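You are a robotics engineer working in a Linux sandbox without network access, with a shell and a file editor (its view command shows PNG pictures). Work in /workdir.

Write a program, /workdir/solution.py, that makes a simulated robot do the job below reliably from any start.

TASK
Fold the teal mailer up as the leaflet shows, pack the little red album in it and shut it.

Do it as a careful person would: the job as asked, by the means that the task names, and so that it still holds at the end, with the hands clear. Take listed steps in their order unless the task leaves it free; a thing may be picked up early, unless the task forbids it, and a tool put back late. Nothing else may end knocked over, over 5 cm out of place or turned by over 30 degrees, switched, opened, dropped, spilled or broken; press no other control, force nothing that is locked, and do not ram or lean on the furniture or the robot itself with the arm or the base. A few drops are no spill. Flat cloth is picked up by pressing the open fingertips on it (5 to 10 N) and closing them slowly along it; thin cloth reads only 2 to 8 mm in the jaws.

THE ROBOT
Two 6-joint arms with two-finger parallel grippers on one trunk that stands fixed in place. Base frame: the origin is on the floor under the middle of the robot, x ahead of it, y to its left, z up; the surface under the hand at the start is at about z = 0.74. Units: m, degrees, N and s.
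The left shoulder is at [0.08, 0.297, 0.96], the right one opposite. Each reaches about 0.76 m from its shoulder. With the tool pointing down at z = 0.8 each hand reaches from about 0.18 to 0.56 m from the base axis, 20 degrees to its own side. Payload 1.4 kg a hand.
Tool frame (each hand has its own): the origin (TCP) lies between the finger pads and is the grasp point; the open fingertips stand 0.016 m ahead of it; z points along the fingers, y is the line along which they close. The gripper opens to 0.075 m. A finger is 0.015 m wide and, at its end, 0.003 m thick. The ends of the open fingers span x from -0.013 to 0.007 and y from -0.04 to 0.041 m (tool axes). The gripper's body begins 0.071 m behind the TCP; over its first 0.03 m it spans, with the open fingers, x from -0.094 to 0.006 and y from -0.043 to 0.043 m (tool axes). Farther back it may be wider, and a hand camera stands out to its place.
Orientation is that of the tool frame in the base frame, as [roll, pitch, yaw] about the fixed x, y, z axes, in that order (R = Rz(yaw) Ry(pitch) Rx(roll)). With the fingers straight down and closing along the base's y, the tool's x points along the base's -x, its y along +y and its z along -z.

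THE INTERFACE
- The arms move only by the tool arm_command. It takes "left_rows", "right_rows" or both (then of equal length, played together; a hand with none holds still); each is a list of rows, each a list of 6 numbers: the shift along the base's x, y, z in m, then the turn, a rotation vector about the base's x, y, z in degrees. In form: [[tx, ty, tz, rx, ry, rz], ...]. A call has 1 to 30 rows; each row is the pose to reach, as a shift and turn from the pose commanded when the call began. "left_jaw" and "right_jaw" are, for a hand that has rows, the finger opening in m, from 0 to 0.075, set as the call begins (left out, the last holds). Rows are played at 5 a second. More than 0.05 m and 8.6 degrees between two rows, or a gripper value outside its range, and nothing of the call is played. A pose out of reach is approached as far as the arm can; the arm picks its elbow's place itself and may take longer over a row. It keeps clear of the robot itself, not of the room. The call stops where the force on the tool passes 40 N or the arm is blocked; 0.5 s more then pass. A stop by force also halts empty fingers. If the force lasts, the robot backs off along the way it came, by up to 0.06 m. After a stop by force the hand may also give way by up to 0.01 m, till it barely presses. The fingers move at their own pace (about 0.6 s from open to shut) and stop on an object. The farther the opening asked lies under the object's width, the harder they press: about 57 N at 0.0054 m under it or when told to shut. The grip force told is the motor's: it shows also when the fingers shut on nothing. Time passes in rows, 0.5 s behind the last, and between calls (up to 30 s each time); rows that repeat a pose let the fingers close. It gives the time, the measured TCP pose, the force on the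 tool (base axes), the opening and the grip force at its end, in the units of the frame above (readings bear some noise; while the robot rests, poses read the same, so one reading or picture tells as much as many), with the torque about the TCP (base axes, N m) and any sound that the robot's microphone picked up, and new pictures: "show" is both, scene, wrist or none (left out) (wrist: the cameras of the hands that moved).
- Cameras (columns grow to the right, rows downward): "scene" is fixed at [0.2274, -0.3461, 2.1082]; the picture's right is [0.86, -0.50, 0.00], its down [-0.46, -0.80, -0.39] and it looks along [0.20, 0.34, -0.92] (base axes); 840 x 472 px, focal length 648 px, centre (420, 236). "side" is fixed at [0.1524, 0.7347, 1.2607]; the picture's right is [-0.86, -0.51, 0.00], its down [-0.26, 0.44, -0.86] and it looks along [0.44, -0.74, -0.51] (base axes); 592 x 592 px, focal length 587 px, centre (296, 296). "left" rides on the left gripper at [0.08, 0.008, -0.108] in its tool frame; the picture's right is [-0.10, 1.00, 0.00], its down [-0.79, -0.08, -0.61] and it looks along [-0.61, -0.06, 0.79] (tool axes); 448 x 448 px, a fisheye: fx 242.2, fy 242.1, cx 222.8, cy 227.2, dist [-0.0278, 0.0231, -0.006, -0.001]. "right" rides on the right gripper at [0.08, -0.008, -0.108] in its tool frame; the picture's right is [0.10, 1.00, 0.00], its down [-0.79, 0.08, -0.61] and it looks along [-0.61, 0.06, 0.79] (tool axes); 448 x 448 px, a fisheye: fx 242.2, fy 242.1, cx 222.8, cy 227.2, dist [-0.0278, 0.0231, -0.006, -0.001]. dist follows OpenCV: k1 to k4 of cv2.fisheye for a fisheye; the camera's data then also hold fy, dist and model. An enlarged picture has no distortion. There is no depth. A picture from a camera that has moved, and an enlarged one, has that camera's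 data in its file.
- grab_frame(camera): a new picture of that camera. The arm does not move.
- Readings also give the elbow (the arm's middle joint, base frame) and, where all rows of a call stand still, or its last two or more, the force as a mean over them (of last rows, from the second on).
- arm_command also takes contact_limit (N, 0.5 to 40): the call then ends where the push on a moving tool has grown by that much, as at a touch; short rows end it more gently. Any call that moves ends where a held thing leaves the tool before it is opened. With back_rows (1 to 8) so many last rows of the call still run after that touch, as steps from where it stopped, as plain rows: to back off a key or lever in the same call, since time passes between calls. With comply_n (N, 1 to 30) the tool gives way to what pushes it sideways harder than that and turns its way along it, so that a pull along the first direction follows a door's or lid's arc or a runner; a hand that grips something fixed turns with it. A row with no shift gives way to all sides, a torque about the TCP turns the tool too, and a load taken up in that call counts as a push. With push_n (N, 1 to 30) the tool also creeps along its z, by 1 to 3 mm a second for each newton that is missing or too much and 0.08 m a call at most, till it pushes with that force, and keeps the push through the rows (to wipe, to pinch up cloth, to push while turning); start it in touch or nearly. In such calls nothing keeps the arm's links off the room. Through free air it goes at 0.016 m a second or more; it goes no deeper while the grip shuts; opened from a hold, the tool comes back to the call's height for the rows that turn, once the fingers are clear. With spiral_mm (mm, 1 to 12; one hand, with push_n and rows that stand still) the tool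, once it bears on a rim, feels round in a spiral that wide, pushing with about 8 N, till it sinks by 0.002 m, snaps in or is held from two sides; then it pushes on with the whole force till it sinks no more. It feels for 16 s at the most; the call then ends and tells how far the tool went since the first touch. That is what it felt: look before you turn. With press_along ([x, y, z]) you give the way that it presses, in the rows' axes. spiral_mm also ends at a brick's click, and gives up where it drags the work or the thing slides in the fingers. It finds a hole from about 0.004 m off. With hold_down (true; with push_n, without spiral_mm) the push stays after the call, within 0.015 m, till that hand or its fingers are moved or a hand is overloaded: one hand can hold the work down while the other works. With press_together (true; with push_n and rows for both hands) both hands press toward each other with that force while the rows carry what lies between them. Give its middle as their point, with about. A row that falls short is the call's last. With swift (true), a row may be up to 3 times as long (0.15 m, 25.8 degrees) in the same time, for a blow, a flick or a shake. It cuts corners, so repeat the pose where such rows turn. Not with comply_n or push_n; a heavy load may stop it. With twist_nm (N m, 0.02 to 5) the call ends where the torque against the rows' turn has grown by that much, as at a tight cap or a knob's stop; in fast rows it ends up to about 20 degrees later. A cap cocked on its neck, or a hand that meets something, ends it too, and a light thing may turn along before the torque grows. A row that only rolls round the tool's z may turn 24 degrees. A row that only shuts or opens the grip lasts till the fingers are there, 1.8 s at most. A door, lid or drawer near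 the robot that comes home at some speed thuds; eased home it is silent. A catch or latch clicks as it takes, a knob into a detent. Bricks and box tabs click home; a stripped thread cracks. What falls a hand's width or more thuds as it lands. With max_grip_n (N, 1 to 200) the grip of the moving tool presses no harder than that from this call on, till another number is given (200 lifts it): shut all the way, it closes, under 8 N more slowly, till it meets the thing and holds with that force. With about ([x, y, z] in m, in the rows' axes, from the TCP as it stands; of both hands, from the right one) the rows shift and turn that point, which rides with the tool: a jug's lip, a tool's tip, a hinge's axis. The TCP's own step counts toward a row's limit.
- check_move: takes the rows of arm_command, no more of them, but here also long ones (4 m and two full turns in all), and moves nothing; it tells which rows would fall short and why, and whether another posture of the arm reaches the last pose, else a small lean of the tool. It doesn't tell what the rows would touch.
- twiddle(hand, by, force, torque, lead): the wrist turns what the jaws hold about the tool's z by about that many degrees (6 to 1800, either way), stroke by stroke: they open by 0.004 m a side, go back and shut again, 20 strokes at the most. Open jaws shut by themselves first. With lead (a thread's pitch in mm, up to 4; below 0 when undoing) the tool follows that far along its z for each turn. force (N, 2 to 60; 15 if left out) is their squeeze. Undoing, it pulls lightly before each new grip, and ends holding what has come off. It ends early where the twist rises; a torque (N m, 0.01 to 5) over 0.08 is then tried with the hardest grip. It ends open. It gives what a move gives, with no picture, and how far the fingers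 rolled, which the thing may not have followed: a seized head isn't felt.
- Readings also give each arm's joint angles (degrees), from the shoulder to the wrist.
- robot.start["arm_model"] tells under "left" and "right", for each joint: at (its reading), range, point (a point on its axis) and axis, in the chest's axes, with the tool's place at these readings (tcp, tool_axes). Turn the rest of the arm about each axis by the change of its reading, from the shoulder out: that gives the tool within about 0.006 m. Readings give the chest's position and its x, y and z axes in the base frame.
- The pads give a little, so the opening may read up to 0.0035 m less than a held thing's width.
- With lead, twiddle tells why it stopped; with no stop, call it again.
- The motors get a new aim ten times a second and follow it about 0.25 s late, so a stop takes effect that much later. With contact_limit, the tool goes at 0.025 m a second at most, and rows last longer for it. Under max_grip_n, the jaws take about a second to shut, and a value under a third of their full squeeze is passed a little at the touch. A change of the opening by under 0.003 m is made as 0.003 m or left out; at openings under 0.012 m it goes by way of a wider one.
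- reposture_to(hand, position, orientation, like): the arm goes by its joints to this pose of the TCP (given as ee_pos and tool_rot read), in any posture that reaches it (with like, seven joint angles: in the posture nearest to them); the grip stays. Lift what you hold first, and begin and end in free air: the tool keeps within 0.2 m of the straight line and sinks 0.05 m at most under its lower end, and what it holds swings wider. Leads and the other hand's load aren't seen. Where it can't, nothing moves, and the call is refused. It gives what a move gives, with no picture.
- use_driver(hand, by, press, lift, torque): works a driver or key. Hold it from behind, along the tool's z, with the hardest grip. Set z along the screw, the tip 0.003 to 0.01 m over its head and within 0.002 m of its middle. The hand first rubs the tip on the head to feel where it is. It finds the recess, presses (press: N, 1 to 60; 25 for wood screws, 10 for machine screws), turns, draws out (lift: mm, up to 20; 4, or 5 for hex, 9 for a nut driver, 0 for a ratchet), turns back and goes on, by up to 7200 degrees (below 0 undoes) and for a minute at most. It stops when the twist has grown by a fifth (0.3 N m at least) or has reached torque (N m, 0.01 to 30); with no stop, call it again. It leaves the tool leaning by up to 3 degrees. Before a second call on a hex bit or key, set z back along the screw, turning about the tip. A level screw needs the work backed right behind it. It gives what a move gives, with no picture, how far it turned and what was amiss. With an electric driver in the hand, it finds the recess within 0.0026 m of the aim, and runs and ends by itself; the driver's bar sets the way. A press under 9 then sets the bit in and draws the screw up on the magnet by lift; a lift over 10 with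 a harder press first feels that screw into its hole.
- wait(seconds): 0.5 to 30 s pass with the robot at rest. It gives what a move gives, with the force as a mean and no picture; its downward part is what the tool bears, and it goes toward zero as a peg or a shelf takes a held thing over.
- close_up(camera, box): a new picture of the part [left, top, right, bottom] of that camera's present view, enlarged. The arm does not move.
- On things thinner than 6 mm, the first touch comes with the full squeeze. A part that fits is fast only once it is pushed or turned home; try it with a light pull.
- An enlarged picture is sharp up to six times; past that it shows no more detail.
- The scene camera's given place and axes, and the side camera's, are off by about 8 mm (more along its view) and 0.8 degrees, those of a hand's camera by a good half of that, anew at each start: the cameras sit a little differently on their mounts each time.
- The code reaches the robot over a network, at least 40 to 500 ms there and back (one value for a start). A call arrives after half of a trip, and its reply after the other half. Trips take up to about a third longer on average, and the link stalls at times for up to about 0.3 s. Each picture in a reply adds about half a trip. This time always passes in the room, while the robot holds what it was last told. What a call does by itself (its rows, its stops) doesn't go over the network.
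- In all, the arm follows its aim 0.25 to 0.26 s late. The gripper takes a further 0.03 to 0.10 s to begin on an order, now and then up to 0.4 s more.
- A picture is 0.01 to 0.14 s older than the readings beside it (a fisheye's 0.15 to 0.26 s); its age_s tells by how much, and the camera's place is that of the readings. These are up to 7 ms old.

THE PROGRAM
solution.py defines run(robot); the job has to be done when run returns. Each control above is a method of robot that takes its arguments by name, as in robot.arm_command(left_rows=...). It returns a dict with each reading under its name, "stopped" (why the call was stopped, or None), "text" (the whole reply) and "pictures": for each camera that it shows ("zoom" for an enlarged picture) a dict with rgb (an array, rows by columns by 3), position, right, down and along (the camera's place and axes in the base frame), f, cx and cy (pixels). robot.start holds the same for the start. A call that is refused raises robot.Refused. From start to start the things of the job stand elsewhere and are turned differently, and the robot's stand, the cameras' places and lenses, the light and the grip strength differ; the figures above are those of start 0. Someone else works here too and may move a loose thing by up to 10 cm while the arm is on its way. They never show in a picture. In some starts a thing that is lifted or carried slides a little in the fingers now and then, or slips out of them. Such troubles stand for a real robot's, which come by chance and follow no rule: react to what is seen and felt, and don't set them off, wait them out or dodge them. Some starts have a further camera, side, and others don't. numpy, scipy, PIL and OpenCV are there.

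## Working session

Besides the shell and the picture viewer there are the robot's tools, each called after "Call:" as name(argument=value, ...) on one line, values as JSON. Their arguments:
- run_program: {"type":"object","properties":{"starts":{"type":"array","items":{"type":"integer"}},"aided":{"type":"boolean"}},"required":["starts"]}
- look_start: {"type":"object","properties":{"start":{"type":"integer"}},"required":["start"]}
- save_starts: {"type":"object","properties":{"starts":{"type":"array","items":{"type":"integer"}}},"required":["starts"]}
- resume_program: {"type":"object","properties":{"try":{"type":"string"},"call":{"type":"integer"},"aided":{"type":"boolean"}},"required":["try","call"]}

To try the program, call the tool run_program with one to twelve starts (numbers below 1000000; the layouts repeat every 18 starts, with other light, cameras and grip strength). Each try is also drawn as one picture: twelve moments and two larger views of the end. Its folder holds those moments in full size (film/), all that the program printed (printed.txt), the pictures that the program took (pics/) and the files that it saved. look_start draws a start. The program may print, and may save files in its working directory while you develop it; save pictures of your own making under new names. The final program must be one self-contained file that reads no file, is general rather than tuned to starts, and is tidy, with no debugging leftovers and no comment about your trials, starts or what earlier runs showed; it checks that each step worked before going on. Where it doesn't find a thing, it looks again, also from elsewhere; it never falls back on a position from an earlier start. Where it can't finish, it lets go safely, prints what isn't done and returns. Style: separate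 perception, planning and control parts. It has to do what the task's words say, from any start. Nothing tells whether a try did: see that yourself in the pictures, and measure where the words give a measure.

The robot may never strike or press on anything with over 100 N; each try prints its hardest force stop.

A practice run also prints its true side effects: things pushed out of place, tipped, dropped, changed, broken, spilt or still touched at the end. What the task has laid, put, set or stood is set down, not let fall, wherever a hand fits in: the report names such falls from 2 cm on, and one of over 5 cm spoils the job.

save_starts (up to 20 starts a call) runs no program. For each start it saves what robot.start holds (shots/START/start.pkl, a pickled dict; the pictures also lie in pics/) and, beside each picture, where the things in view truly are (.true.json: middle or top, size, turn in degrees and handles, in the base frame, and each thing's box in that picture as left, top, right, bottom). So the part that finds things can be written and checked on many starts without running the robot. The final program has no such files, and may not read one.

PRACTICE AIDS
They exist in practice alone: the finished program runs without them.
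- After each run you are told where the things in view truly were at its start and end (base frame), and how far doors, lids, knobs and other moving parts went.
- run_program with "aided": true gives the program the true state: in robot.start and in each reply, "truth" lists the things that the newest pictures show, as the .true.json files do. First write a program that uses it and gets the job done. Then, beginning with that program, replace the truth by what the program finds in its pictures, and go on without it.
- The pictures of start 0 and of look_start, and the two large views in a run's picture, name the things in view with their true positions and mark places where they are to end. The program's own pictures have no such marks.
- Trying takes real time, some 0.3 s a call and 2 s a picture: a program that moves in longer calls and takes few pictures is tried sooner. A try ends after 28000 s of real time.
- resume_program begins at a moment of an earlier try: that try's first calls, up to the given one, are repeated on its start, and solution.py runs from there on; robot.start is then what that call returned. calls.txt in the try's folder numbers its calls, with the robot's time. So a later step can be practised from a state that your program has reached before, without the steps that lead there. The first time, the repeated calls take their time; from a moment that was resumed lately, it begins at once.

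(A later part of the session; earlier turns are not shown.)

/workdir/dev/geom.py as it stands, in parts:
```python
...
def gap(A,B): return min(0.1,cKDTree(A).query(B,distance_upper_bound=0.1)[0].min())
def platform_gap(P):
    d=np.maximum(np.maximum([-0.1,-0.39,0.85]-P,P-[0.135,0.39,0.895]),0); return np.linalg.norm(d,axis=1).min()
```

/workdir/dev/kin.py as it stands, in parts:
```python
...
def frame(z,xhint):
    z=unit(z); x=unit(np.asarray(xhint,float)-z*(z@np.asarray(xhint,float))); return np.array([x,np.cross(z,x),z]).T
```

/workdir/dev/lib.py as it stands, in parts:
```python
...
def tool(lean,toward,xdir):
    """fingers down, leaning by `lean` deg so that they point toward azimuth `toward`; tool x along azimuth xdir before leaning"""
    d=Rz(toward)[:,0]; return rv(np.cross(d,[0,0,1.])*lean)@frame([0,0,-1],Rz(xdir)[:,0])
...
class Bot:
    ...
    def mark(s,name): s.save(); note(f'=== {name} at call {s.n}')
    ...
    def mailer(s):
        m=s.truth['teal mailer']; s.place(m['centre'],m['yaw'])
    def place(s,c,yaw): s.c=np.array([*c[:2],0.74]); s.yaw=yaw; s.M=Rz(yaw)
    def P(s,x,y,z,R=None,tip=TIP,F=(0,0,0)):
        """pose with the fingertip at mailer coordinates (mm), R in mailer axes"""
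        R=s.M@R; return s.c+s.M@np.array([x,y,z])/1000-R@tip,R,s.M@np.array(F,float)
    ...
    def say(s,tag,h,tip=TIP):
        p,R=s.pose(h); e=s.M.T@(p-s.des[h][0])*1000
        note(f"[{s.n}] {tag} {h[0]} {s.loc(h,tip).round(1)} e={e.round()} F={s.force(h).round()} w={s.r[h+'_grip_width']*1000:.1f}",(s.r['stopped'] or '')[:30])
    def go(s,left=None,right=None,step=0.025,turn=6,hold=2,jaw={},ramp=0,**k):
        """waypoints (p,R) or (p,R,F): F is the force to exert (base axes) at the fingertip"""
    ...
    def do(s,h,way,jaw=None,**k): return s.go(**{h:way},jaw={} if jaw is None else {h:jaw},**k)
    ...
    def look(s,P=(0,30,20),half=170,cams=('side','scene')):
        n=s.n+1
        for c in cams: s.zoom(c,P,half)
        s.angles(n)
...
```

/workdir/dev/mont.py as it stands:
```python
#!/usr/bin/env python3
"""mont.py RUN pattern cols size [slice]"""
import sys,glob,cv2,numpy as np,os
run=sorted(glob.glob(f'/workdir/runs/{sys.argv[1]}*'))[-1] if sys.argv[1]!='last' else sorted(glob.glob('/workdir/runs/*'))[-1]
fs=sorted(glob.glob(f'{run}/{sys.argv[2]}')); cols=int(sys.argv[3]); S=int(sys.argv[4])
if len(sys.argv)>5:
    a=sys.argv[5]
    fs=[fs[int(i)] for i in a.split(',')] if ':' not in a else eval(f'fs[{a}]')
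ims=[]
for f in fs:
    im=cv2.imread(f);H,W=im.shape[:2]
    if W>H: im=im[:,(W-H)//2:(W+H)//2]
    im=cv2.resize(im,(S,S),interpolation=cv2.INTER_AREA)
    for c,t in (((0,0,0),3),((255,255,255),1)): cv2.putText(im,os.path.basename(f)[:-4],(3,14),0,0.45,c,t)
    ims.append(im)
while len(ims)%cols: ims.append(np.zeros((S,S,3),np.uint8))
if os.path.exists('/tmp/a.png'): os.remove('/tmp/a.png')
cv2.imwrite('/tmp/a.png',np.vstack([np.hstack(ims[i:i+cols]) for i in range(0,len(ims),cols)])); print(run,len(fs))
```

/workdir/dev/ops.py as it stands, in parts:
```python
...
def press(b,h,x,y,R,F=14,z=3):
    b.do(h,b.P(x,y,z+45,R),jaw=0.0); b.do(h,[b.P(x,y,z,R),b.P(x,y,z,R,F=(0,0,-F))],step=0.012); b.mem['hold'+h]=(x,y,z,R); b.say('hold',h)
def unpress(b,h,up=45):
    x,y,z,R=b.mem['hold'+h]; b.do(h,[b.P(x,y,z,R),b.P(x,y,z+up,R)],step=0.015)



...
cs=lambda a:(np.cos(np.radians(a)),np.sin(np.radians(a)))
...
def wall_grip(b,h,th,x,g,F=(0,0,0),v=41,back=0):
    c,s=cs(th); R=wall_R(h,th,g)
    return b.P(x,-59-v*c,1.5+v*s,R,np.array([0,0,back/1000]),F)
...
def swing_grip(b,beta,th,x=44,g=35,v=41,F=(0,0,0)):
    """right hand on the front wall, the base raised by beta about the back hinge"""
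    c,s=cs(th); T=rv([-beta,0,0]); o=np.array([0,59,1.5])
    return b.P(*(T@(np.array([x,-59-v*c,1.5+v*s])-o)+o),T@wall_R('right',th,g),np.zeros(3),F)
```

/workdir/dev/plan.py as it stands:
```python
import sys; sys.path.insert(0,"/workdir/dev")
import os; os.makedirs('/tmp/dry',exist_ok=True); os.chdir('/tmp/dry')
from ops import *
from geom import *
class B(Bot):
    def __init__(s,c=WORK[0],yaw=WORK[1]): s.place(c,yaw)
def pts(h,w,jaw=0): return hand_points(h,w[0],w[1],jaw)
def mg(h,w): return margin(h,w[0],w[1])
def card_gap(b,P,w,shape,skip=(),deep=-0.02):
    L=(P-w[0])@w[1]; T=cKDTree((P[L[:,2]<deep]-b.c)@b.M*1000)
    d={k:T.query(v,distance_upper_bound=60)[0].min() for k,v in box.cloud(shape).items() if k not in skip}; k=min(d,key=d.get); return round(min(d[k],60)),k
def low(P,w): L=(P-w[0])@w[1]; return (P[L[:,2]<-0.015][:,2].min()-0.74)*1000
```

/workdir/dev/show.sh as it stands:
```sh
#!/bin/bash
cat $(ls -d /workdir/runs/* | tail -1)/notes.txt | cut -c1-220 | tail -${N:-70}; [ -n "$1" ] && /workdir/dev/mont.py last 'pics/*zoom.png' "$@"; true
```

View /tmp/a.png

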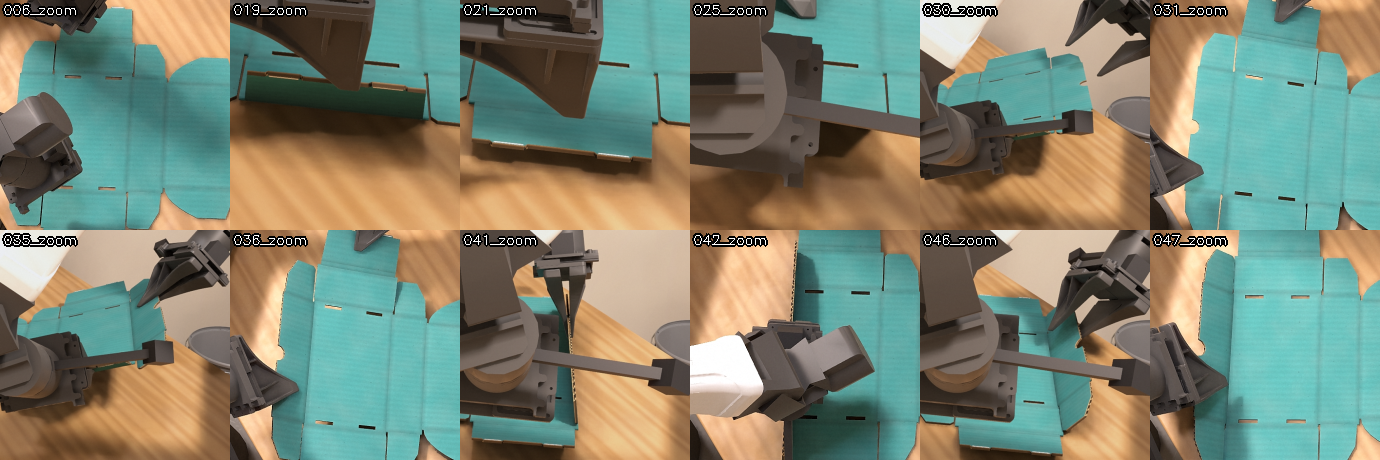

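```bash
cd /workdir; cat >> dev/ops.py <<'EOF'
def swing(b):
    h='right'; V=35; G=lambda be,th,**k:swing_grip(b,be,th,v=V,**k)
    b.do('left',b.P(-172,0,96,rv([-20,0,0])@tool(55,0,-90)),jaw=0.04)
    b.go(left=[b.P(-235,0,120,tool(50,0,-90))],right=[G(25,28)],step=0.012); b.look((0,20,30),170,('scene',)); b.mailer(); b.mark('tilted')
    RL=tool(30,-35,175)
    b.do('left',b.P(-150,70,130,RL),jaw=0.0,hold=0)
    press(b,'left',-75,88,RL,F=13)
    b.do(h,[G(50,28),G(70,25),G(78,22)],step=0.012,hold=6); b.say('swing',h); b.look((0,40,50),150)
    b.do(h,[G(60,25),G(42,28)],step=0.012); unpress(b,'left'); b.do('left',b.P(-170,70,130,RL),hold=0); b.look((0,40,50),170); b.mark('swung')
    b.do(h,[G(20,35),G(0,50)],step=0.012); b.look((0,40,50),170); b.mark('lowered')
EOF
cat > solution.py <<'EOF'
import sys; sys.path.insert(0,'/workdir/dev')
from ops import *
def run(robot):
    b=Bot(robot,('030_start14',28))
    swing(b)
EOF
dev/dry.py 14; cat runs/030_start14/calls.txt | sed -n 22,32p | cut -c1-150
```

```text
dry ok 45 calls
22 55.2 s arm_command
23 55.4 s close_up
24 55.6 s close_up
25 57.8 s arm_command
26 59.8 s arm_command
27 60.0 s close_up
28 60.2 s close_up
29 62.0 s arm_command
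30 64.2 s arm_command
31 66.9 s arm_command
32 67.0 s close_up
```

Call:
resume_program(try="030_start14", call=28, aided=true)

```text
start 14: the program crashed; ended at 73 s after 6 calls; force stops 0; side effects: swap box front is still touched; swap box back is still touched; picture: runs/031_start14/film.png
truly, at the start (base frame, m): teal mailer middle [0.43, 0.047, 0.741], turned -79.0 degrees; little red album middle [0.632, -0.148, 0.751], turned -163.0 degrees; teal mailer inside top [0.434, 0.048, 0.743], turned -79.0 degrees; teal mailer left front ear middle [0.326, 0.145, 0.741], turned to -0.0 degrees (shut 90.0, open 0.0); teal mailer front wall middle [0.347, 0.031, 0.741], turned to 0.0 degrees (shut 90.0, open 0.0); teal mailer left outer wall middle [0.408, 0.165, 0.741], turned to -0.0 degrees (shut 90.0, open 0.0); teal mailer left wall top middle [0.402, 0.194, 0.741], turned to 0.0 degrees (shut 90.0, open 0.0); teal mailer left inner wall middle [0.397, 0.223, 0.741], turned to 0.0 degrees (shut 90.0, open 0.0); teal mailer right front ear middle [0.369, -0.083, 0.741], turned to -0.0 degrees (shut 90.0, open 0.0); teal mailer left back ear middle [0.491, 0.177, 0.741], turned to 0.0 degrees (shut 90.0, open 0.0); teal mailer back wall middle [0.515, 0.063, 0.741], turned to -0.0 degrees (shut 90.0, open 0.0); teal mailer right outer wall middle [0.453, -0.071, 0.741], turned to -0.0 degrees (shut 90.0, open 0.0); teal mailer right wall top middle [0.458, -0.1, 0.741], turned to 0.0 degrees (shut 90.0, open 0.0); teal mailer right back ear middle [0.535, -0.051, 0.741], turned to 0.0 degrees (shut 90.0, open 0.0); teal mailer right inner wall middle [0.464, -0.129, 0.741], turned to 0.0 degrees (shut 90.0, open 0.0); teal mailer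 left lid wing middle [0.579, 0.178, 0.741], turned to 0.0 degrees (shut 90.0, open 0.0)
truly, at the end (base frame, m): teal mailer middle [0.389, 0.076, 0.773], turned -78.0 degrees; little red album middle [0.632, -0.148, 0.751], turned -163.0 degrees; teal mailer inside top [0.393, 0.077, 0.773], turned -78.0 degrees; teal mailer left back ear middle [0.44, 0.206, 0.744], turned to 0.0 degrees (shut 90.0, open 0.0); teal mailer front wall middle [0.321, 0.061, 0.82], turned to 22.2 degrees (shut 90.0, open 0.0); teal mailer right front ear middle [0.347, -0.052, 0.819], turned to 0.0 degrees (shut 90.0, open 0.0); teal mailer left lid wing middle [0.528, 0.211, 0.742], turned to 0.5 degrees (shut 90.0, open 0.0); teal mailer back wall middle [0.467, 0.093, 0.744], turned to 21.3 degrees (shut 90.0, open 0.0); teal mailer left outer wall middle [0.364, 0.193, 0.774], turned to 1.0 degrees (shut 90.0, open 0.0); teal mailer left wall top middle [0.358, 0.223, 0.775], turned to 15.3 degrees (shut 90.0, open 0.0); teal mailer right outer wall middle [0.415, -0.041, 0.773], turned to -0.2 degrees (shut 90.0, open 0.0); teal mailer lid middle [0.548, 0.111, 0.741], turned to 5.6 degrees (shut 90.0, open 0.0); teal mailer left inner wall middle [0.356, 0.251, 0.783], turned to 1.3 degrees (shut 90.0, open 0.0); teal mailer right wall top middle [0.422, -0.07, 0.773], turned to 0.2 degrees (shut 90.0, open 0.0); teal mailer right inner wall middle [0.428, -0.099, 0.773], turned to -0.0 degrees (shut 90.0, open 0.0); teal mailer left front ear middle [0.297, 0.174, 0.819], turned to 0.0 degrees (shut 90.0, open 0.0)
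truly, parts that move: teal mailer left front ear turns from 90 (shut) to 0 (open) degrees: -0 at the start, -0 to -0 on the way, 0 at the end; teal mailer front wall turns from 90 (shut) to 0 (open) degrees: 0 at the start, 0 to 26.7 on the way, 22.2 at the end; teal mailer left outer wall turns from 90 (shut) to 0 (open) degrees: -0 at the start, -0.1 to 13 on the way, 1 at the end; teal mailer left wall top turns from 90 (shut) to 0 (open) degrees: 0 at the start, 0 to 34.7 on the way, 15.3 at the end; teal mailer left inner wall turns from 90 (shut) to 0 (open) degrees: 0 at the start, -0.6 to 14.8 on the way, 1.3 at the end; teal mailer right front ear turns from 90 (shut) to 0 (open) degrees: -0 at the start, -0 to -0 on the way, 0 at the end; teal mailer left back ear turns from 90 (shut) to 0 (open) degrees: 0 at the start, 0 to 0 on the way, 0 at the end; teal mailer back wall turns from 90 (shut) to 0 (open) degrees: -0 at the start, -0 to 21.3 on the way, 21.3 at the end
Traceback (most recent call last):
  File "solution.py", line 5, in run
    swing(b)
    ~~~~~^^^
  File "/workdir/dev/ops.py", line 87, in swing
    b.do(h,[G(50,28),G(70,25),G(78,22)],step=0.012,hold=6); b.say('swing',h); b.look((0,40,50),150)
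    ~~~~^^^^^^^^^^^^^^^^^^^^^^^^^^^^^^^^^^^^^^^^^^^^^^^^^^
  File "/workdir/dev/lib.py", line 104, in do
    def do(s,h,way,jaw=None,**k): return s.go(**{h:way},jaw={} if jaw is None else {h:jaw},**k)
                                         ~~~~^^^^^^^^^^^^^^^^^^^^^^^^^^^^^^^^^^^^^^^^^^^^^^^^^^
  File "/workdir/dev/lib.py", line 79, in go
    if margin(h,p,R)<0: raise RuntimeError(f'reach {h} after call {s.n}: {(s.M.T@(p-s.c)*1000).round()} q={q}')
                        ^^^^^^^^^^^^^^^^^^^^^^^^^^^^^^^^^^^^^^^^^^^^^^^^^^^^^^^^^^^^^^^^^^^^^^^^^^^^^^^^^^^^^^^
RuntimeError: reach right after call 34: [ 44.  41. 151.] q=[ 34.8226  64.2768  28.1953  81.0659  35.7214 -61.9329]
```

```bash
cd /workdir; dev/show.sh 4 330
```

```text
       bw=9 fw=26 lwt=15 [-14.   6.  47.] 2 21
=== tilted at call 31
[34] hold l [-74.6  78.7   7.1] e=[ 0. -9.  4.] F=[-1. -1. 17.] w=0.0 
/workdir/runs/031_start14 2
```

View /tmp/a.png

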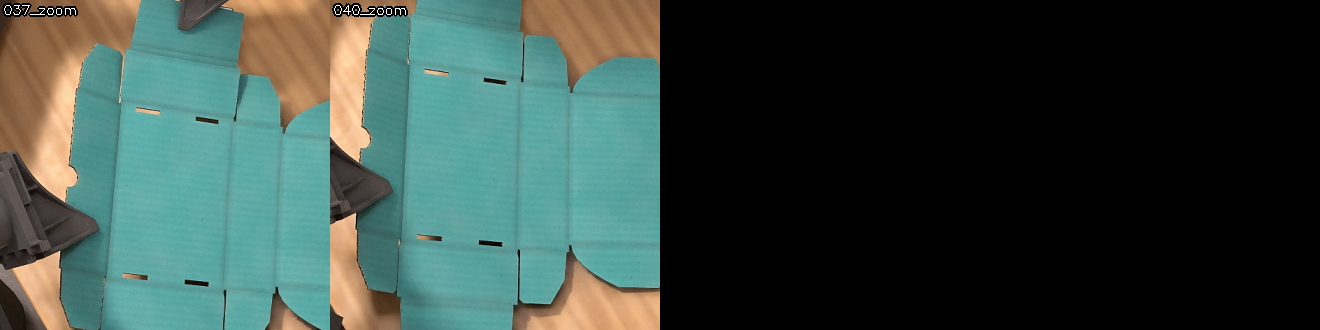

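```bash
cd /workdir; python3 - <<'EOF'
import re
s=open('dev/ops.py').read()
s=s.replace("""    b.go(left=[b.P(-235,0,120,tool(50,0,-90))],right=[G(25,28)],step=0.012); b.look((0,20,30),170,('scene',)); b.mailer(); b.mark('tilted')
""","""    b.do('left',b.P(-235,0,120,tool(50,0,-90)),hold=0); b.place((0.36,0.04),-85)
    b.do(h,G(25,28),step=0.012); b.look((0,20,30),170,('scene',)); b.mark('tilted')
""")
open('dev/ops.py','w').write(s)
EOF
dev/dry.py 14
```

```text
call 44: platform 9 
dry ok 46 calls
```

Call:
resume_program(try="030_start14", call=28, aided=true)

```text
start 14: the program ran to its end; ended at 90 s after 18 calls; force stops 0; side effects: swap box front is still touched; picture: runs/032_start14/film.png
truly, at the start (base frame, m): teal mailer middle [0.43, 0.047, 0.741], turned -79.0 degrees; little red album middle [0.632, -0.148, 0.751], turned -163.0 degrees; teal mailer inside top [0.434, 0.048, 0.743], turned -79.0 degrees; teal mailer left front ear middle [0.326, 0.145, 0.741], turned to -0.0 degrees (shut 90.0, open 0.0); teal mailer front wall middle [0.347, 0.031, 0.741], turned to 0.0 degrees (shut 90.0, open 0.0); teal mailer left outer wall middle [0.408, 0.165, 0.741], turned to -0.0 degrees (shut 90.0, open 0.0); teal mailer left wall top middle [0.402, 0.194, 0.741], turned to 0.0 degrees (shut 90.0, open 0.0); teal mailer left inner wall middle [0.397, 0.223, 0.741], turned to 0.0 degrees (shut 90.0, open 0.0); teal mailer right front ear middle [0.369, -0.083, 0.741], turned to -0.0 degrees (shut 90.0, open 0.0); teal mailer left back ear middle [0.491, 0.177, 0.741], turned to 0.0 degrees (shut 90.0, open 0.0); teal mailer back wall middle [0.515, 0.063, 0.741], turned to -0.0 degrees (shut 90.0, open 0.0);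 teal mailer right outer wall middle [0.453, -0.071, 0.741], turned to -0.0 degrees (shut 90.0, open 0.0); teal mailer right wall top middle [0.458, -0.1, 0.741], turned to 0.0 degrees (shut 90.0, open 0.0); teal mailer right back ear middle [0.535, -0.051, 0.741], turned to 0.0 degrees (shut 90.0, open 0.0); teal mailer right inner wall middle [0.464, -0.129, 0.741], turned to 0.0 degrees (shut 90.0, open 0.0); teal mailer left lid wing middle [0.579, 0.178, 0.741], turned to 0.0 degrees (shut 90.0, open 0.0)
truly, at the end (base frame, m): teal mailer middle [0.357, 0.05, 0.749], turned -84.0 degrees; little red album middle [0.632, -0.148, 0.751], turned -163.0 degrees; teal mailer inside top [0.361, 0.05, 0.75], turned -84.0 degrees; teal mailer front wall middle [0.28, 0.041, 0.775], turned to 39.0 degrees (shut 90.0, open 0.0); teal mailer right front ear middle [0.293, -0.074, 0.774], turned to 0.0 degrees (shut 90.0, open 0.0); teal mailer right outer wall middle [0.37, -0.069, 0.749], turned to 1.2 degrees (shut 90.0, open 0.0); teal mailer right wall top middle [0.373, -0.099, 0.749], turned to 0.2 degrees (shut 90.0, open 0.0); teal mailer left lid wing middle [0.501, 0.167, 0.797], turned to 0.4 degrees (shut 90.0, open 0.0); teal mailer left back ear middle [0.424, 0.174, 0.755], turned to 0.2 degrees (shut 90.0, open 0.0); teal mailer left inner wall middle [0.339, 0.227, 0.762], turned to 1.3 degrees (shut 90.0, open 0.0); teal mailer left wall top middle [0.341, 0.199, 0.753], turned to 15.3 degrees (shut 90.0, open 0.0); teal mailer right inner wall middle [0.376, -0.128, 0.75], turned to -0.0 degrees (shut 90.0, open 0.0); teal mailer left outer wall middle [0.344, 0.169, 0.751], turned to 1.1 degrees (shut 90.0, open 0.0); teal mailer left front ear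 middle [0.268, 0.157, 0.776], turned to 0.0 degrees (shut 90.0, open 0.0); teal mailer back wall middle [0.438, 0.059, 0.755], turned to 35.4 degrees (shut 90.0, open 0.0); teal mailer right back ear middle [0.449, -0.057, 0.754], turned to 0.8 degrees (shut 90.0, open 0.0)
truly, parts that move: teal mailer left front ear turns from 90 (shut) to 0 (open) degrees: -0 at the start, -0 to -0 on the way, 0 at the end; teal mailer front wall turns from 90 (shut) to 0 (open) degrees: 0 at the start, 0 to 39 on the way, 39 at the end; teal mailer left outer wall turns from 90 (shut) to 0 (open) degrees: -0 at the start, -0 to 13 on the way, 1.1 at the end; teal mailer left wall top turns from 90 (shut) to 0 (open) degrees: 0 at the start, 0 to 17.8 on the way, 15.3 at the end; teal mailer left inner wall turns from 90 (shut) to 0 (open) degrees: 0 at the start, 0 to 2 on the way, 1.3 at the end; teal mailer right front ear turns from 90 (shut) to 0 (open) degrees: -0 at the start, -0 to -0 on the way, 0 at the end; teal mailer left back ear turns from 90 (shut) to 0 (open) degrees: 0 at the start, 0 to 0.2 on the way, 0.2 at the end; teal mailer back wall turns from 90 (shut) to 0 (open) degrees: -0 at the start, -0 to 79.6 on the way, 35.4 at the end
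```

```bash
cd /workdir; dev/show.sh 4 330 1:
```

```text
       bw=9 fw=26 lwt=15 [-20.   6.  53.] 3 22
=== tilted at call 32
[35] hold l [-71.1  77.6   8.5] e=[  4. -10.   5.] F=[-1. -0. 17.] w=0.0 
[36] swing r [ 31.6  33.6 136.8] e=[-2. -5. -3.] F=[-1. -4. -0.] w=2.3 
       bw=80 fw=16 lwt=15 [-14.  38.  60.] 4 80
       bw=48 fw=17 lwt=15 [-13.   9.  50.] 1 50
=== swung at call 43
       bw=35 fw=39 lwt=15 [-10.  -2.   9.] 1 7
=== lowered at call 46
/workdir/runs/032_start14 7
```

View /tmp/a.png

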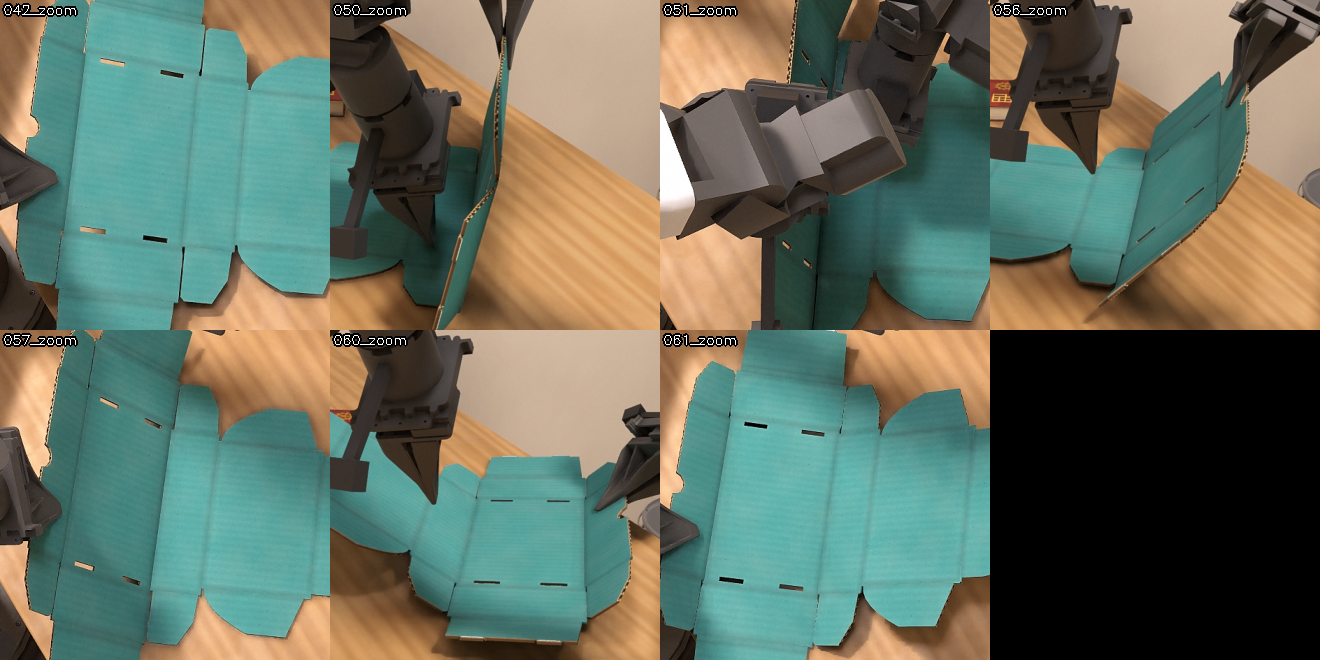

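```bash
cd /workdir; cat >> dev/plan.py <<'EOF'
def score(b,h,w,shape,other=None,jaw=0,skip=(),deep=-0.01,detail=False):
    m=mg(h,w)
    if m<0: return (-99,) if detail else -99
    P=pts(h,w,jaw); cg=card_gap(b,P,w,shape,skip,deep); lo=low(P,w); pg=platform_gap(P[:-300])*1000
    og=gap(P,other)*1000-12 if other is not None else 99
    v=min(cg[0],lo,pg,og,m*2)
    return (round(v),cg,round(lo),round(pg),round(og),round(m)) if detail else v
def search(b,h,tipf,shape,other=None,leans=range(0,81,10),tows=range(-180,180,15),xds=range(-180,180,30),top=4,**k):
    out=[]
    for l in leans:
        for t in (tows if l else [0]):
            for x in xds:
                w=tipf(tool(l,t,x))
                if mg(h,w)>2: out.append((score(b,h,w,shape,other,**k),l,t,x))
    out.sort(reverse=True)
    for o in out[:top]: print('   ',o[1:],score(b,h,tipf(tool(*o[1:])),shape,other,detail=True,**k))
    return out
EOF
cat > /tmp/s1.py <<'EOF'
import sys; sys.path.insert(0,'/workdir/dev')
from plan import *
b=B((0.38,0.05),-85)
for th,r,fw in ((35,75,90),(60,65,90),(90,50,90),(115,48,55),(139,48,45)):
    c,s=cs(th); print(th)
    wr=wall_grip(b,'right',fw,44,35,v=35); O=pts('right',wr)
    print('  R',score(b,'right',wr,dict(bw=th,fw=fw),skip=('fw',),detail=True))
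    search(b,'left',lambda R:b.P(-62,59+r*c+7*s,1.5+r*s-7*c,R),dict(bw=th,fw=fw,lwt=14),O,leans=range(20,81,10),tows=range(-90,31,15),top=5)
EOF
time python3 /tmp/s1.py
```

```text
35
  R (23, (23, 'rfe'), 47, 144, 99, 57)
    (20, 30, -150) (13, (13, 'l'), 66, 265, 88, 55)
    (30, 30, 150) (12, (12, 'l'), 60, 243, 55, 27)
    (20, 30, 150) (12, (12, 'l'), 64, 264, 47, 28)
    (20, 30, -180) (12, (12, 'l'), 65, 295, 67, 57)
    (40, 30, 150) (11, (11, 'llw'), 55, 213, 63, 28)
60
  R (23, (23, 'rfe'), 47, 144, 99, 57)
    (40, 30, -150) (5, (5, 'l'), 74, 223, 80, 59)
    (50, 30, 150) (4, (4, 'l'), 65, 162, 50, 32)
    (50, 30, -150) (4, (4, 'llw'), 52, 205, 83, 50)
    (50, 30, -180) (4, (4, 'llw'), 55, 185, 48, 45)
    (70, 30, 150) (3, (3, 'llw'), 31, 107, 66, 18)
90
  R (23, (23, 'rfe'), 47, 144, 99, 57)
    (60, -30, -180) (10, (10, 'llw'), 26, 297, 88, 6)
    (50, -30, -90) (10, (10, 'llw'), 43, 246, 88, 11)
    (40, -45, -30) (9, (9, 'llw'), 46, 302, 88, 8)
    (30, -45, -90) (9, (9, 'l'), 65, 247, 88, 10)
    (60, -30, -30) (9, (9, 'llw'), 9, 296, 88, 7)
115
  R (23, (23, 'rfe'), 33, 30, 99, 28)
    (40, -45, -30) (21, (21, 'l'), 43, 281, 88, 14)
    (30, -60, -30) (21, (21, 'l'), 60, 281, 88, 12)
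    (40, -45, 150) (20, (20, 'l'), 66, 258, 88, 13)
    (40, -45, -60) (20, (20, 'llw'), 43, 256, 88, 10)
    (40, -45, -180) (20, (20, 'llw'), 64, 280, 88, 12)
139
  R (0, (23, 'rfe'), 26, 0, 99, 24)
    (30, -60, 150) (30, (30, 'l'), 60, 236, 88, 18)
    (20, -75, -90) (30, (30, 'l'), 57, 209, 88, 15)
    (30, -60, -30) (29, (29, 'lbe'), 50, 263, 88, 18)
    (30, -60, -180) (29, (29, 'l'), 60, 262, 88, 15)
    (20, -60, -120) (29, (29, 'l'), 60, 204, 88, 21)
real	0m12.540s
user	0m12.561s
sys	0m0.079s
```

```bash
cd /workdir; python3 - <<'EOF'
s=open('dev/plan.py').read()
s=s.replace("top=4,**k):","top=4,into=None,**k):").replace("if mg(h,w)>2:","if (into is None or tool(l,t,x)[:,2]@into>0.1) and mg(h,w)>2:")
open('dev/plan.py','w').write(s)
EOF
cat > /tmp/s1.py <<'EOF'
import sys; sys.path.insert(0,'/workdir/dev')
from plan import *
for c0,yaw in (((0.38,0.05),-85),((0.38,0.05),-65)):
  b=B(c0,yaw); print(c0,yaw)
  for th,r,fw in ((35,75,90),(50,70,90),(65,65,90),(90,50,90)):
    c,s=cs(th); print(th)
    wr=wall_grip(b,'right',fw,44,35,v=35); O=pts('right',wr)
    search(b,'left',lambda R:b.P(-62,59+r*c+7*s,1.5+r*s-7*c,R),dict(bw=th,fw=fw,lwt=14),O,leans=range(20,91,10),tows=range(-90,1,10),top=3,into=np.array([0,-s,c]),deep=0)
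EOF
time python3 /tmp/s1.py
```

```text
(0.38, 0.05) -85
35
50
65
    (70, -20, -180) (1, (1, 'llw'), 2, 311, 88, 7)
    (60, -30, 0) (1, (1, 'llw'), 13, 306, 88, 2)
    (70, -20, 30) (1, (1, 'llw'), 1, 265, 88, 14)
90
    (40, -50, 0) (8, (8, 'llw'), 57, 290, 88, 7)
    (60, -30, -30) (7, (7, 'l'), 9, 296, 88, 7)
    (60, -30, -180) (7, (7, 'llw'), 26, 297, 88, 6)
(0.38, 0.05) -65
35
    (80, -30, 30) (-35, (1, 'llw'), -35, 247, 88, 11)
    (80, -30, 0) (-50, (1, 'llw'), -50, 281, 88, 8)
    (80, -30, -30) (-55, (1, 'llw'), -55, 300, 88, 3)
50
    (80, -20, -120) (1, (1, 'llw'), 23, 206, 88, 8)
    (80, -30, -120) (1, (1, 'llw'), 3, 229, 88, 2)
    (80, -30, -150) (1, (1, 'llw'), 4, 243, 88, 4)
65
    (80, -30, -120) (5, (5, 'l'), 12, 213, 88, 10)
    (80, -30, -150) (5, (5, 'l'), 11, 227, 88, 10)
    (70, -30, -90) (5, (5, 'l'), 9, 215, 88, 19)
90
    (60, -50, -180) (12, (12, 'l'), 40, 254, 88, 8)
    (50, -60, -30) (12, (12, 'l'), 28, 274, 88, 12)
    (60, -50, -120) (11, (12, 'l'), 33, 226, 88, 6)
real	0m6.700s
user	0m6.863s
sys	0m0.032s
```

```bash
cd /workdir; cat > /tmp/s1.py <<'EOF'
import sys; sys.path.insert(0,'/workdir/dev')
from plan import *
for c0 in ((0.36,0.05),(0.36,0.0),(0.33,0.03),(0.38,0.05)):
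  for yaw in (-70,-85,-100,-115):
    b=B(c0,yaw)
    print(c0,yaw,[round(mg('right',wall_grip(b,'right',t,44,35,v=35))) for t in (120,135,145,155)], ik('right',*wall_grip(b,'right',145,44,35,v=35)[:2]))
EOF
python3 /tmp/s1.py
```

```text
(0.36, 0.05) -70 [18, -99, -99, -99] None
(0.36, 0.05) -85 [41, 15, -9, -99] [ 31.9487  85.8593  32.7853  97.1026  54.6259 -63.3194]
(0.36, 0.05) -100 [44, 33, 27, 11] [ 31.092   65.2408  73.6032  56.4765  60.846  -39.2979]
(0.36, 0.05) -115 [50, 36, 27, 18] [ 31.4612  52.7874 101.0032  13.3396  61.1869  -7.2666]
(0.36, 0.0) -70 [18, -10, -99, -99] None
(0.36, 0.0) -85 [39, 14, -5, -99] [ 26.6482  78.2027  49.9427  93.1074  51.3211 -70.2097]
(0.36, 0.0) -100 [43, 34, 25, 6] [ 25.2808  63.4524  78.6784  62.6066  58.8475 -50.1786]
(0.36, 0.0) -115 [47, 34, 26, 19] [ 25.1016  51.275  103.8234  23.727   61.9693 -20.5509]
(0.33, 0.03) -70 [26, -1, -99, -99] None
(0.33, 0.03) -85 [43, 24, 5, -18] [ 31.8085  72.6247  60.7636  82.5188  54.5439 -63.5156]
(0.33, 0.03) -100 [44, 33, 27, 20] [ 30.8638  58.744   87.8641  49.106   60.785  -39.7486]
(0.33, 0.03) -115 [50, 36, 27, 18] [ 31.2456  48.135  111.8768   7.501   61.2342  -7.7032]
(0.38, 0.05) -70 [12, -99, -99, -99] None
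(0.38, 0.05) -85 [36, 7, -99, -99] None
(0.38, 0.05) -100 [44, 34, 24, 1] [ 29.8159  69.8059  64.0126  63.6805  60.4854 -41.7967]
(0.38, 0.05) -115 [49, 35, 27, 18] [ 30.0569  55.6514  94.2743  19.7202  61.4697 -10.1337]
```

```bash
cd /workdir; cat > solution.py <<'EOF'
import sys; sys.path.insert(0,'/workdir/dev')
from ops import *
def run(robot):
    b=Bot(robot,('032_start14',46)); h='right'; b.shape=dict(bw=35)
    G=lambda t,F=(0,0,-2):wall_grip(b,h,t,44,35,F,v=35); look=lambda:b.look((0,-20,30),150,('side',))
    b.do('left',b.P(-230,70,150,tool(10,0,175)),hold=0)
    b.do(h,G(75)); b.place((0.36,0.05),-100); b.do(h,G(90)); look()
    b.do(h,[G(t) for t in (110,130,152)],hold=8); b.say('over',h); look()
    b.do(h,[G(t,(0,0,0)) for t in (130,105,78)]); look(); b.mark('over')
    b.do(h,G(78,(0,0,0)),jaw=0.02,hold=3); look(); b.do(h,G(78,(0,0,0)),jaw=0.0,hold=3)
    b.place((0.41,0.05),-95); b.do(h,G(78,(0,0,0)))
    b.do(h,[G(t,(0,0,-1)) for t in (60,35)],hold=5); b.say('back',h); look()
    b.do(h,G(68,(0,0,0))); b.do(h,G(68,(0,0,0)),jaw=0.03,hold=3); look()
EOF
dev/dry.py 14
```

```text
call 47: platform 9 
call 51: table 6 {'r:l': 1, 'r:rlw': 1, 'r:base': 5, 'r:bw': 6, 'r:row': 5}
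call 53: {'r:l': 1, 'r:rlw': 1}
call 59: platform 0 
call 61: platform 0 
dry ok 63 calls
```

Call:
resume_program(try="032_start14", call=46, aided=true)

```text
start 14: the program ran to its end; ended at 116 s after 17 calls; force stops 0; side effects: none; picture: runs/033_start14/film.png
truly, at the start (base frame, m): teal mailer middle [0.43, 0.047, 0.741], turned -79.0 degrees; little red album middle [0.632, -0.148, 0.751], turned -163.0 degrees; teal mailer inside top [0.434, 0.048, 0.743], turned -79.0 degrees; teal mailer left front ear middle [0.326, 0.145, 0.741], turned to -0.0 degrees (shut 90.0, open 0.0); teal mailer front wall middle [0.347, 0.031, 0.741], turned to 0.0 degrees (shut 90.0, open 0.0); teal mailer left outer wall middle [0.408, 0.165, 0.741], turned to -0.0 degrees (shut 90.0, open 0.0); teal mailer left wall top middle [0.402, 0.194, 0.741], turned to 0.0 degrees (shut 90.0, open 0.0); teal mailer left inner wall middle [0.397, 0.223, 0.741], turned to 0.0 degrees (shut 90.0, open 0.0); teal mailer right front ear middle [0.369, -0.083, 0.741], turned to -0.0 degrees (shut 90.0, open 0.0); teal mailer left back ear middle [0.491, 0.177, 0.741], turned to 0.0 degrees (shut 90.0, open 0.0); teal mailer back wall middle [0.515, 0.063, 0.741], turned to -0.0 degrees (shut 90.0, open 0.0); teal mailer right outer wall middle [0.453, -0.071, 0.741], turned to -0.0 degrees (shut 90.0, open 0.0); teal mailer right wall top middle [0.458, -0.1, 0.741], turned to 0.0 degrees (shut 90.0, open 0.0); teal mailer right back ear middle [0.535, -0.051, 0.741], turned to 0.0 degrees (shut 90.0, open 0.0); teal mailer right inner wall middle [0.464, -0.129, 0.741], turned to 0.0 degrees (shut 90.0, open 0.0); teal mailer left lid wing middle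 [0.579, 0.178, 0.741], turned to 0.0 degrees (shut 90.0, open 0.0)
truly, at the end (base frame, m): teal mailer middle [0.41, 0.06, 0.742], turned -94.0 degrees; little red album middle [0.632, -0.148, 0.751], turned -163.0 degrees; teal mailer inside top [0.414, 0.059, 0.743], turned -94.0 degrees; teal mailer front wall middle [0.342, 0.065, 0.766], turned to 69.7 degrees (shut 90.0, open 0.0); teal mailer right front ear middle [0.332, -0.05, 0.765], turned to -4.2 degrees (shut 90.0, open 0.0); teal mailer right outer wall middle [0.401, -0.06, 0.742], turned to 0.9 degrees (shut 90.0, open 0.0); teal mailer right wall top middle [0.398, -0.09, 0.742], turned to 0.2 degrees (shut 90.0, open 0.0); teal mailer right inner wall middle [0.396, -0.119, 0.743], turned to -0.0 degrees (shut 90.0, open 0.0); teal mailer back wall middle [0.492, 0.053, 0.755], turned to 30.1 degrees (shut 90.0, open 0.0); teal mailer left inner wall middle [0.424, 0.237, 0.751], turned to 1.1 degrees (shut 90.0, open 0.0); teal mailer left front ear middle [0.35, 0.181, 0.764], turned to -4.3 degrees (shut 90.0, open 0.0); teal mailer right back ear middle [0.482, -0.062, 0.754], turned to 0.7 degrees (shut 90.0, open 0.0); teal mailer left wall top middle [0.422, 0.209, 0.743], turned to 15.1 degrees (shut 90.0, open 0.0); teal mailer left outer wall middle [0.42, 0.179, 0.742], turned to 0.1 degrees (shut 90.0, open 0.0); teal mailer left back ear middle [0.5, 0.169, 0.754], turned to 0.2 degrees (shut 90.0, open 0.0); teal mailer lid middle [0.565, 0.048, 0.796], turned to -0.9 degrees (shut 90.0, open 0.0)
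truly, parts that move: teal mailer left front ear turns from 90 (shut) to 0 (open) degrees: -0 at the start, -17.5 to -0 on the way, -4.3 at the end; teal mailer front wall turns from 90 (shut) to 0 (open) degrees: 0 at the start, 0 to 144.6 on the way, 69.7 at the end; teal mailer left outer wall turns from 90 (shut) to 0 (open) degrees: -0 at the start, -0.2 to 13 on the way, 0.1 at the end; teal mailer left wall top turns from 90 (shut) to 0 (open) degrees: 0 at the start, 0 to 17.8 on the way, 15.1 at the end; teal mailer left inner wall turns from 90 (shut) to 0 (open) degrees: 0 at the start, 0 to 2 on the way, 1.1 at the end; teal mailer right front ear turns from 90 (shut) to 0 (open) degrees: -0 at the start, -17.5 to -0 on the way, -4.2 at the end; teal mailer left back ear turns from 90 (shut) to 0 (open) degrees: 0 at the start, 0 to 0.2 on the way, 0.2 at the end; teal mailer back wall turns from 90 (shut) to 0 (open) degrees: -0 at the start, -0 to 79.6 on the way, 30.1 at the end
```

```bash
cd /workdir; dev/show.sh 6 230 1:
```

```text
       bw=35 fw=81 lwt=15 row=2 [-12.  11.   7.] 1 3
[51] over r [ 30.  -28.6  21.4] e=[-3.  9.  9.] F=[ 1. -1.  6.] w=2.3 
       bw=26 fw=145 lfe=-18 lwt=15 rfe=-18 [-11.  12.   4.] 0 1
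       bw=29 fw=74 lfe=-5 lwt=15 rfe=-5 [-4. -5.  4.] 0 2
=== over at call 54
       bw=29 fw=74 lfe=-5 lwt=15 rfe=-5 [-4. -5.  1.] 1 0
   ! 59 ["right hand out of reach, approached as far as the arm can: row 7 (row 7: the arm would meet the robot's body; short by 0.002 m and 4.0 degrees)"]
[59] back r [ 37.3 -81.   10.3] e=[ 4. -1. -3.] F=[-0.  1.  1.] w=2.3 
       bw=30 fw=45 lfe=-4 lwt=15 rfe=-4 [-3. -7.  4.] 1 2
       bw=30 fw=70 lfe=-4 lwt=15 rfe=-4 [-10.  -1.   2.] 1 0
/workdir/runs/033_start14 6
```

View /tmp/a.png

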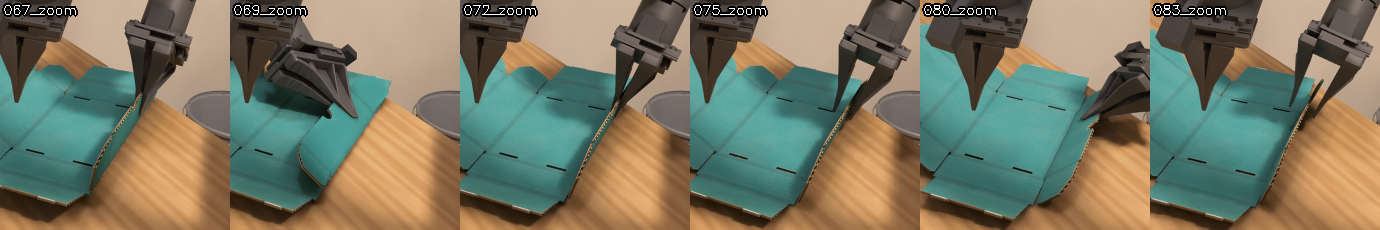

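```bash
cd /workdir; cat >> dev/ops.py <<'EOF'
def wing_grip(b,ph,g,side,u=103,v=122,F=(0,0,0),back=0):
    """left hand on the left lid wing, the lid in line with the back wall at elevation ph"""
    c,s=cs(ph); V=np.array([0,c,s]); X=np.array([1.,0,0]); cg,sg=cs(g)
    return b.P(*(np.array([-u,59,1.5])+v*V),frame(sg*X-cg*V,side*(cg*X+sg*V)),np.array([0,0,back/1000]),F)
EOF
cat > /tmp/s1.py <<'EOF'
import sys; sys.path.insert(0,'/workdir/dev')
from plan import *
for c0,yaw in (((0.37,0.05),-100),((0.37,0.05),-85),((0.37,0.05),-70)):
  b=B(c0,yaw); print(c0,yaw,'R',[round(mg('right',swing_grip(b,be,th,v=35))) for be,th in ((0,75),(20,60),(35,45),(45,40))])
  for g in (45,60,75,90):
    for side in (1,-1):
      W=[wing_grip(b,p,g,side) for p in (30,60,90,110,125,145)]
      print('  ',g,side,[round(mg('left',w)) for w in W],[round(low(pts('left',w,0.05),w)) for w in W])
EOF
python3 /tmp/s1.py
```

```text
(0.37, 0.05) -100 R [42, 48, 52, 59]
   45 1 [-99, -99, 34, 40, 37, 22] [6, 60, 98, 75, 51, 15]
   45 -1 [-99, -99, 29, 29, 27, 5] [33, 96, 125, 111, 87, 47]
   60 1 [-99, -99, 28, 26, 23, 17] [-8, 36, 71, 49, 29, 0]
   60 -1 [-99, -99, 19, 17, 15, 13] [28, 67, 89, 77, 61, 35]
   75 1 [-99, -99, 12, 14, 11, 7] [-20, 16, 48, 27, 10, -14]
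   75 -1 [-99, -99, -2, -12, -22, -39] [11, 38, 55, 45, 34, 16]
   90 1 [-99, -99, -43, -34, -29, -23] [-29, 0, -6, -10, -20, -39]
   90 -1 [-99, -99, -62, -42, -27, -11] [-4, 12, 25, 17, 10, -1]
(0.37, 0.05) -85 R [41, 49, 54, 63]
   45 1 [-99, 7, 22, 21, 17, -11] [6, 60, 98, 75, 51, 15]
   45 -1 [-99, -4, 45, 33, 13, -19] [33, 96, 125, 111, 87, 47]
   60 1 [-99, 16, 26, 25, 24, -3] [-8, 36, 71, 49, 29, 0]
   60 -1 [-99, 7, 29, 31, 12, -28] [28, 67, 89, 77, 61, 35]
   75 1 [-26, 13, 13, 13, 13, 5] [-27, 16, 48, 27, 10, -14]
   75 -1 [-99, 12, 14, 15, 15, -23] [11, 38, 55, 45, 34, 16]
   90 1 [-2, -32, -62, -42, -27, -31] [-29, 0, 28, 10, -5, -24]
   90 -1 [-1, -1, -1, -13, -27, -47] [-4, 12, 25, 17, 10, -1]
(0.37, 0.05) -70 R [45, 51, 50, 49]
   45 1 [-17, 9, 2, 0, 0, -50] [6, 60, 98, 75, 51, 15]
   45 -1 [-99, 27, 47, 22, 7, -14] [33, 96, 125, 111, 87, 47]
   60 1 [3, 4, -1, 0, 2, -48] [-8, 36, 71, 49, 29, 0]
   60 -1 [-99, 24, 36, 14, 0, -54] [28, 67, 89, 77, 61, 35]
   75 1 [-11, -19, -16, -10, -15, -44] [-20, 16, 48, 27, 10, -14]
   75 -1 [6, 12, 22, 10, -13, -69] [11, 38, 55, 45, 34, 16]
   90 1 [-18, -32, -62, -42, -44, -50] [-29, 0, 28, 10, -5, -24]
   90 -1 [2, -2, -14, -31, -50, -72] [-4, 12, 25, 17, 10, -1]
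```

```bash
cd /workdir; cat > /tmp/s1.py <<'EOF'
import sys; sys.path.insert(0,'/workdir/dev')
from plan import *
for c0 in ((0.35,0.03),(0.35,0.09),(0.39,0.09)):
 for yaw in (-75,-65,-55,-45):
  b=B(c0,yaw); Rw=[swing_grip(b,be,th,v=35) for be,th in ((0,75),(20,60),(35,45),(45,40))]
  print(c0,yaw,'R',[round(mg('right',w)) for w in Rw],round(min(platform_gap(pts('right',w)[:-300]) for w in Rw)*1000),*[(g,[round(mg('left',wing_grip(b,p,g,-1))) for p in (30,45,90,110)]) for g in (55,65,72)])
EOF
python3 /tmp/s1.py
```

```text
(0.35, 0.03) -75 R [36, 45, 51, 55] 82 (55, [-99, 8, 40, 17]) (65, [-12, 16, 30, 13]) (72, [8, 11, 23, 11])
(0.35, 0.03) -65 R [40, 43, 43, 42] 93 (55, [5, 22, 29, 10]) (65, [11, 15, 22, 4]) (72, [7, 12, 18, 2])
(0.35, 0.03) -55 R [28, 28, 28, 28] 106 (55, [16, 22, 20, 7]) (65, [10, 17, 12, -1]) (72, [10, 16, 7, -4])
(0.35, 0.03) -45 R [12, 13, 14, 15] 122 (55, [15, 24, 13, 8]) (65, [13, 21, 4, -1]) (72, [15, 22, -1, -6])
(0.35, 0.09) -75 R [46, 55, 61, 60] 82 (55, [-99, -8, 35, 18]) (65, [-99, 0, 24, 16]) (72, [-31, 5, 17, 15])
(0.35, 0.09) -65 R [50, 51, 50, 50] 93 (55, [-16, 14, 32, 8]) (65, [-2, 17, 26, 4]) (72, [9, 11, 22, 2])
(0.35, 0.09) -55 R [37, 37, 37, 36] 106 (55, [10, 23, 21, 2]) (65, [12, 15, 14, -4]) (72, [7, 11, 9, -8])
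(0.35, 0.09) -45 R [22, 22, 22, 23] 122 (55, [17, 22, 12, 0]) (65, [10, 16, 3, -9]) (72, [8, 13, -2, -14])
(0.39, 0.09) -75 R [54, 60, 59, 55] 122 (55, [-99, -99, 35, 26]) (65, [-99, -15, 25, 24]) (72, [-99, -4, 17, 21])
(0.39, 0.09) -65 R [47, 47, 46, 45] 133 (55, [-99, 7, 39, 17]) (65, [-14, 16, 29, 13]) (72, [7, 11, 23, 11])
(0.39, 0.09) -55 R [33, 32, 32, 32] 146 (55, [3, 23, 29, 10]) (65, [11, 15, 22, 4]) (72, [7, 11, 18, 1])
(0.39, 0.09) -45 R [18, 18, 18, 19] 162 (55, [16, 22, 20, 6]) (65, [10, 17, 11, -1]) (72, [9, 15, 7, -5])
```

```bash
cd /workdir; cat >> dev/ops.py <<'EOF'
def carry(b,c,yaw,poses,n=None):
    """waypoints that take the mailer to c,yaw while poses(t) changes the grips"""
    c0,y0=b.c[:2].copy(),b.yaw; n=n or int(max(abs(yaw-y0)/10,np.linalg.norm(np.array(c)-c0)/0.03))+1; way={}
    for t in np.linspace(0,1,n+1)[1:]:
        b.place(c0+(np.array(c)-c0)*t,y0+(yaw-y0)*t)
        for h,w in poses(t).items(): way.setdefault(h,[]).append(w)
    return way
def back_over(b):
    V=35; G=lambda be,th,F=(0,0,0):swing_grip(b,be,th,v=V,F=F); Wg=lambda ph,**k:wing_grip(b,ph,55,-1,**k)
    look=lambda:b.look((0,30,70),190)
    b.go(**carry(b,(0.35,0.03),-55,lambda t:dict(right=G(0,76)))); look(); b.mark('turned')
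    b.do('left',Wg(33,back=70),jaw=0.07,turn=8); b.do('left',Wg(33),step=0.012); b.do('left',Wg(33),jaw=0.0,hold=4); b.say('wing','left'); look(); b.mark('wing')
    def push(ph,along,normal): c,s=cs(ph); return np.array([0,-along*c-normal*s,-along*s+normal*c])
    b.go(**carry(b,(0.35,0.03),-75,lambda t:dict(left=Wg(33+57*t,F=push(33+57*t,3,t)),right=G(0,76)),6),step=0.015); look()
    b.go(**carry(b,(0.35,0.03),-75,lambda t:dict(left=Wg(90+18*t,F=push(90+18*t,3,1+t)),right=G(38*t,76-31*t,(0,2*t,-2*t))),4),step=0.012,hold=8); b.say('over','left'); b.say('over','right'); look(); b.mark('back_over')
    b.go(**carry(b,(0.35,0.03),-75,lambda t:dict(left=Wg(108-30*t),right=G(38-38*t,45+35*t)),4),step=0.015)
    b.do('left',Wg(78),jaw=0.04,hold=3); b.do('left',Wg(78,back=60)); look(); b.mark('walls')
EOF
cat > solution.py <<'EOF'
import sys; sys.path.insert(0,'/workdir/dev')
from ops import *
def run(robot):
    b=Bot(robot,('033_start14',54)); b.shape=dict(bw=35,fw=74)
    back_over(b)
EOF
dev/dry.py 14
```

```text
call 55: {'r:fw': 1}
call 58: {'r:fw': 2}
call 59: {'r:fw': 2}
call 60: {'l:llw': 2, 'r:fw': 2}
call 63: {'r:fw': 0, 'r:rfe': 4}
call 69: {'r:fw': 2}
call 70: {'r:fw': 2}
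call 71: {'r:fw': 2}
dry ok 73 calls
```

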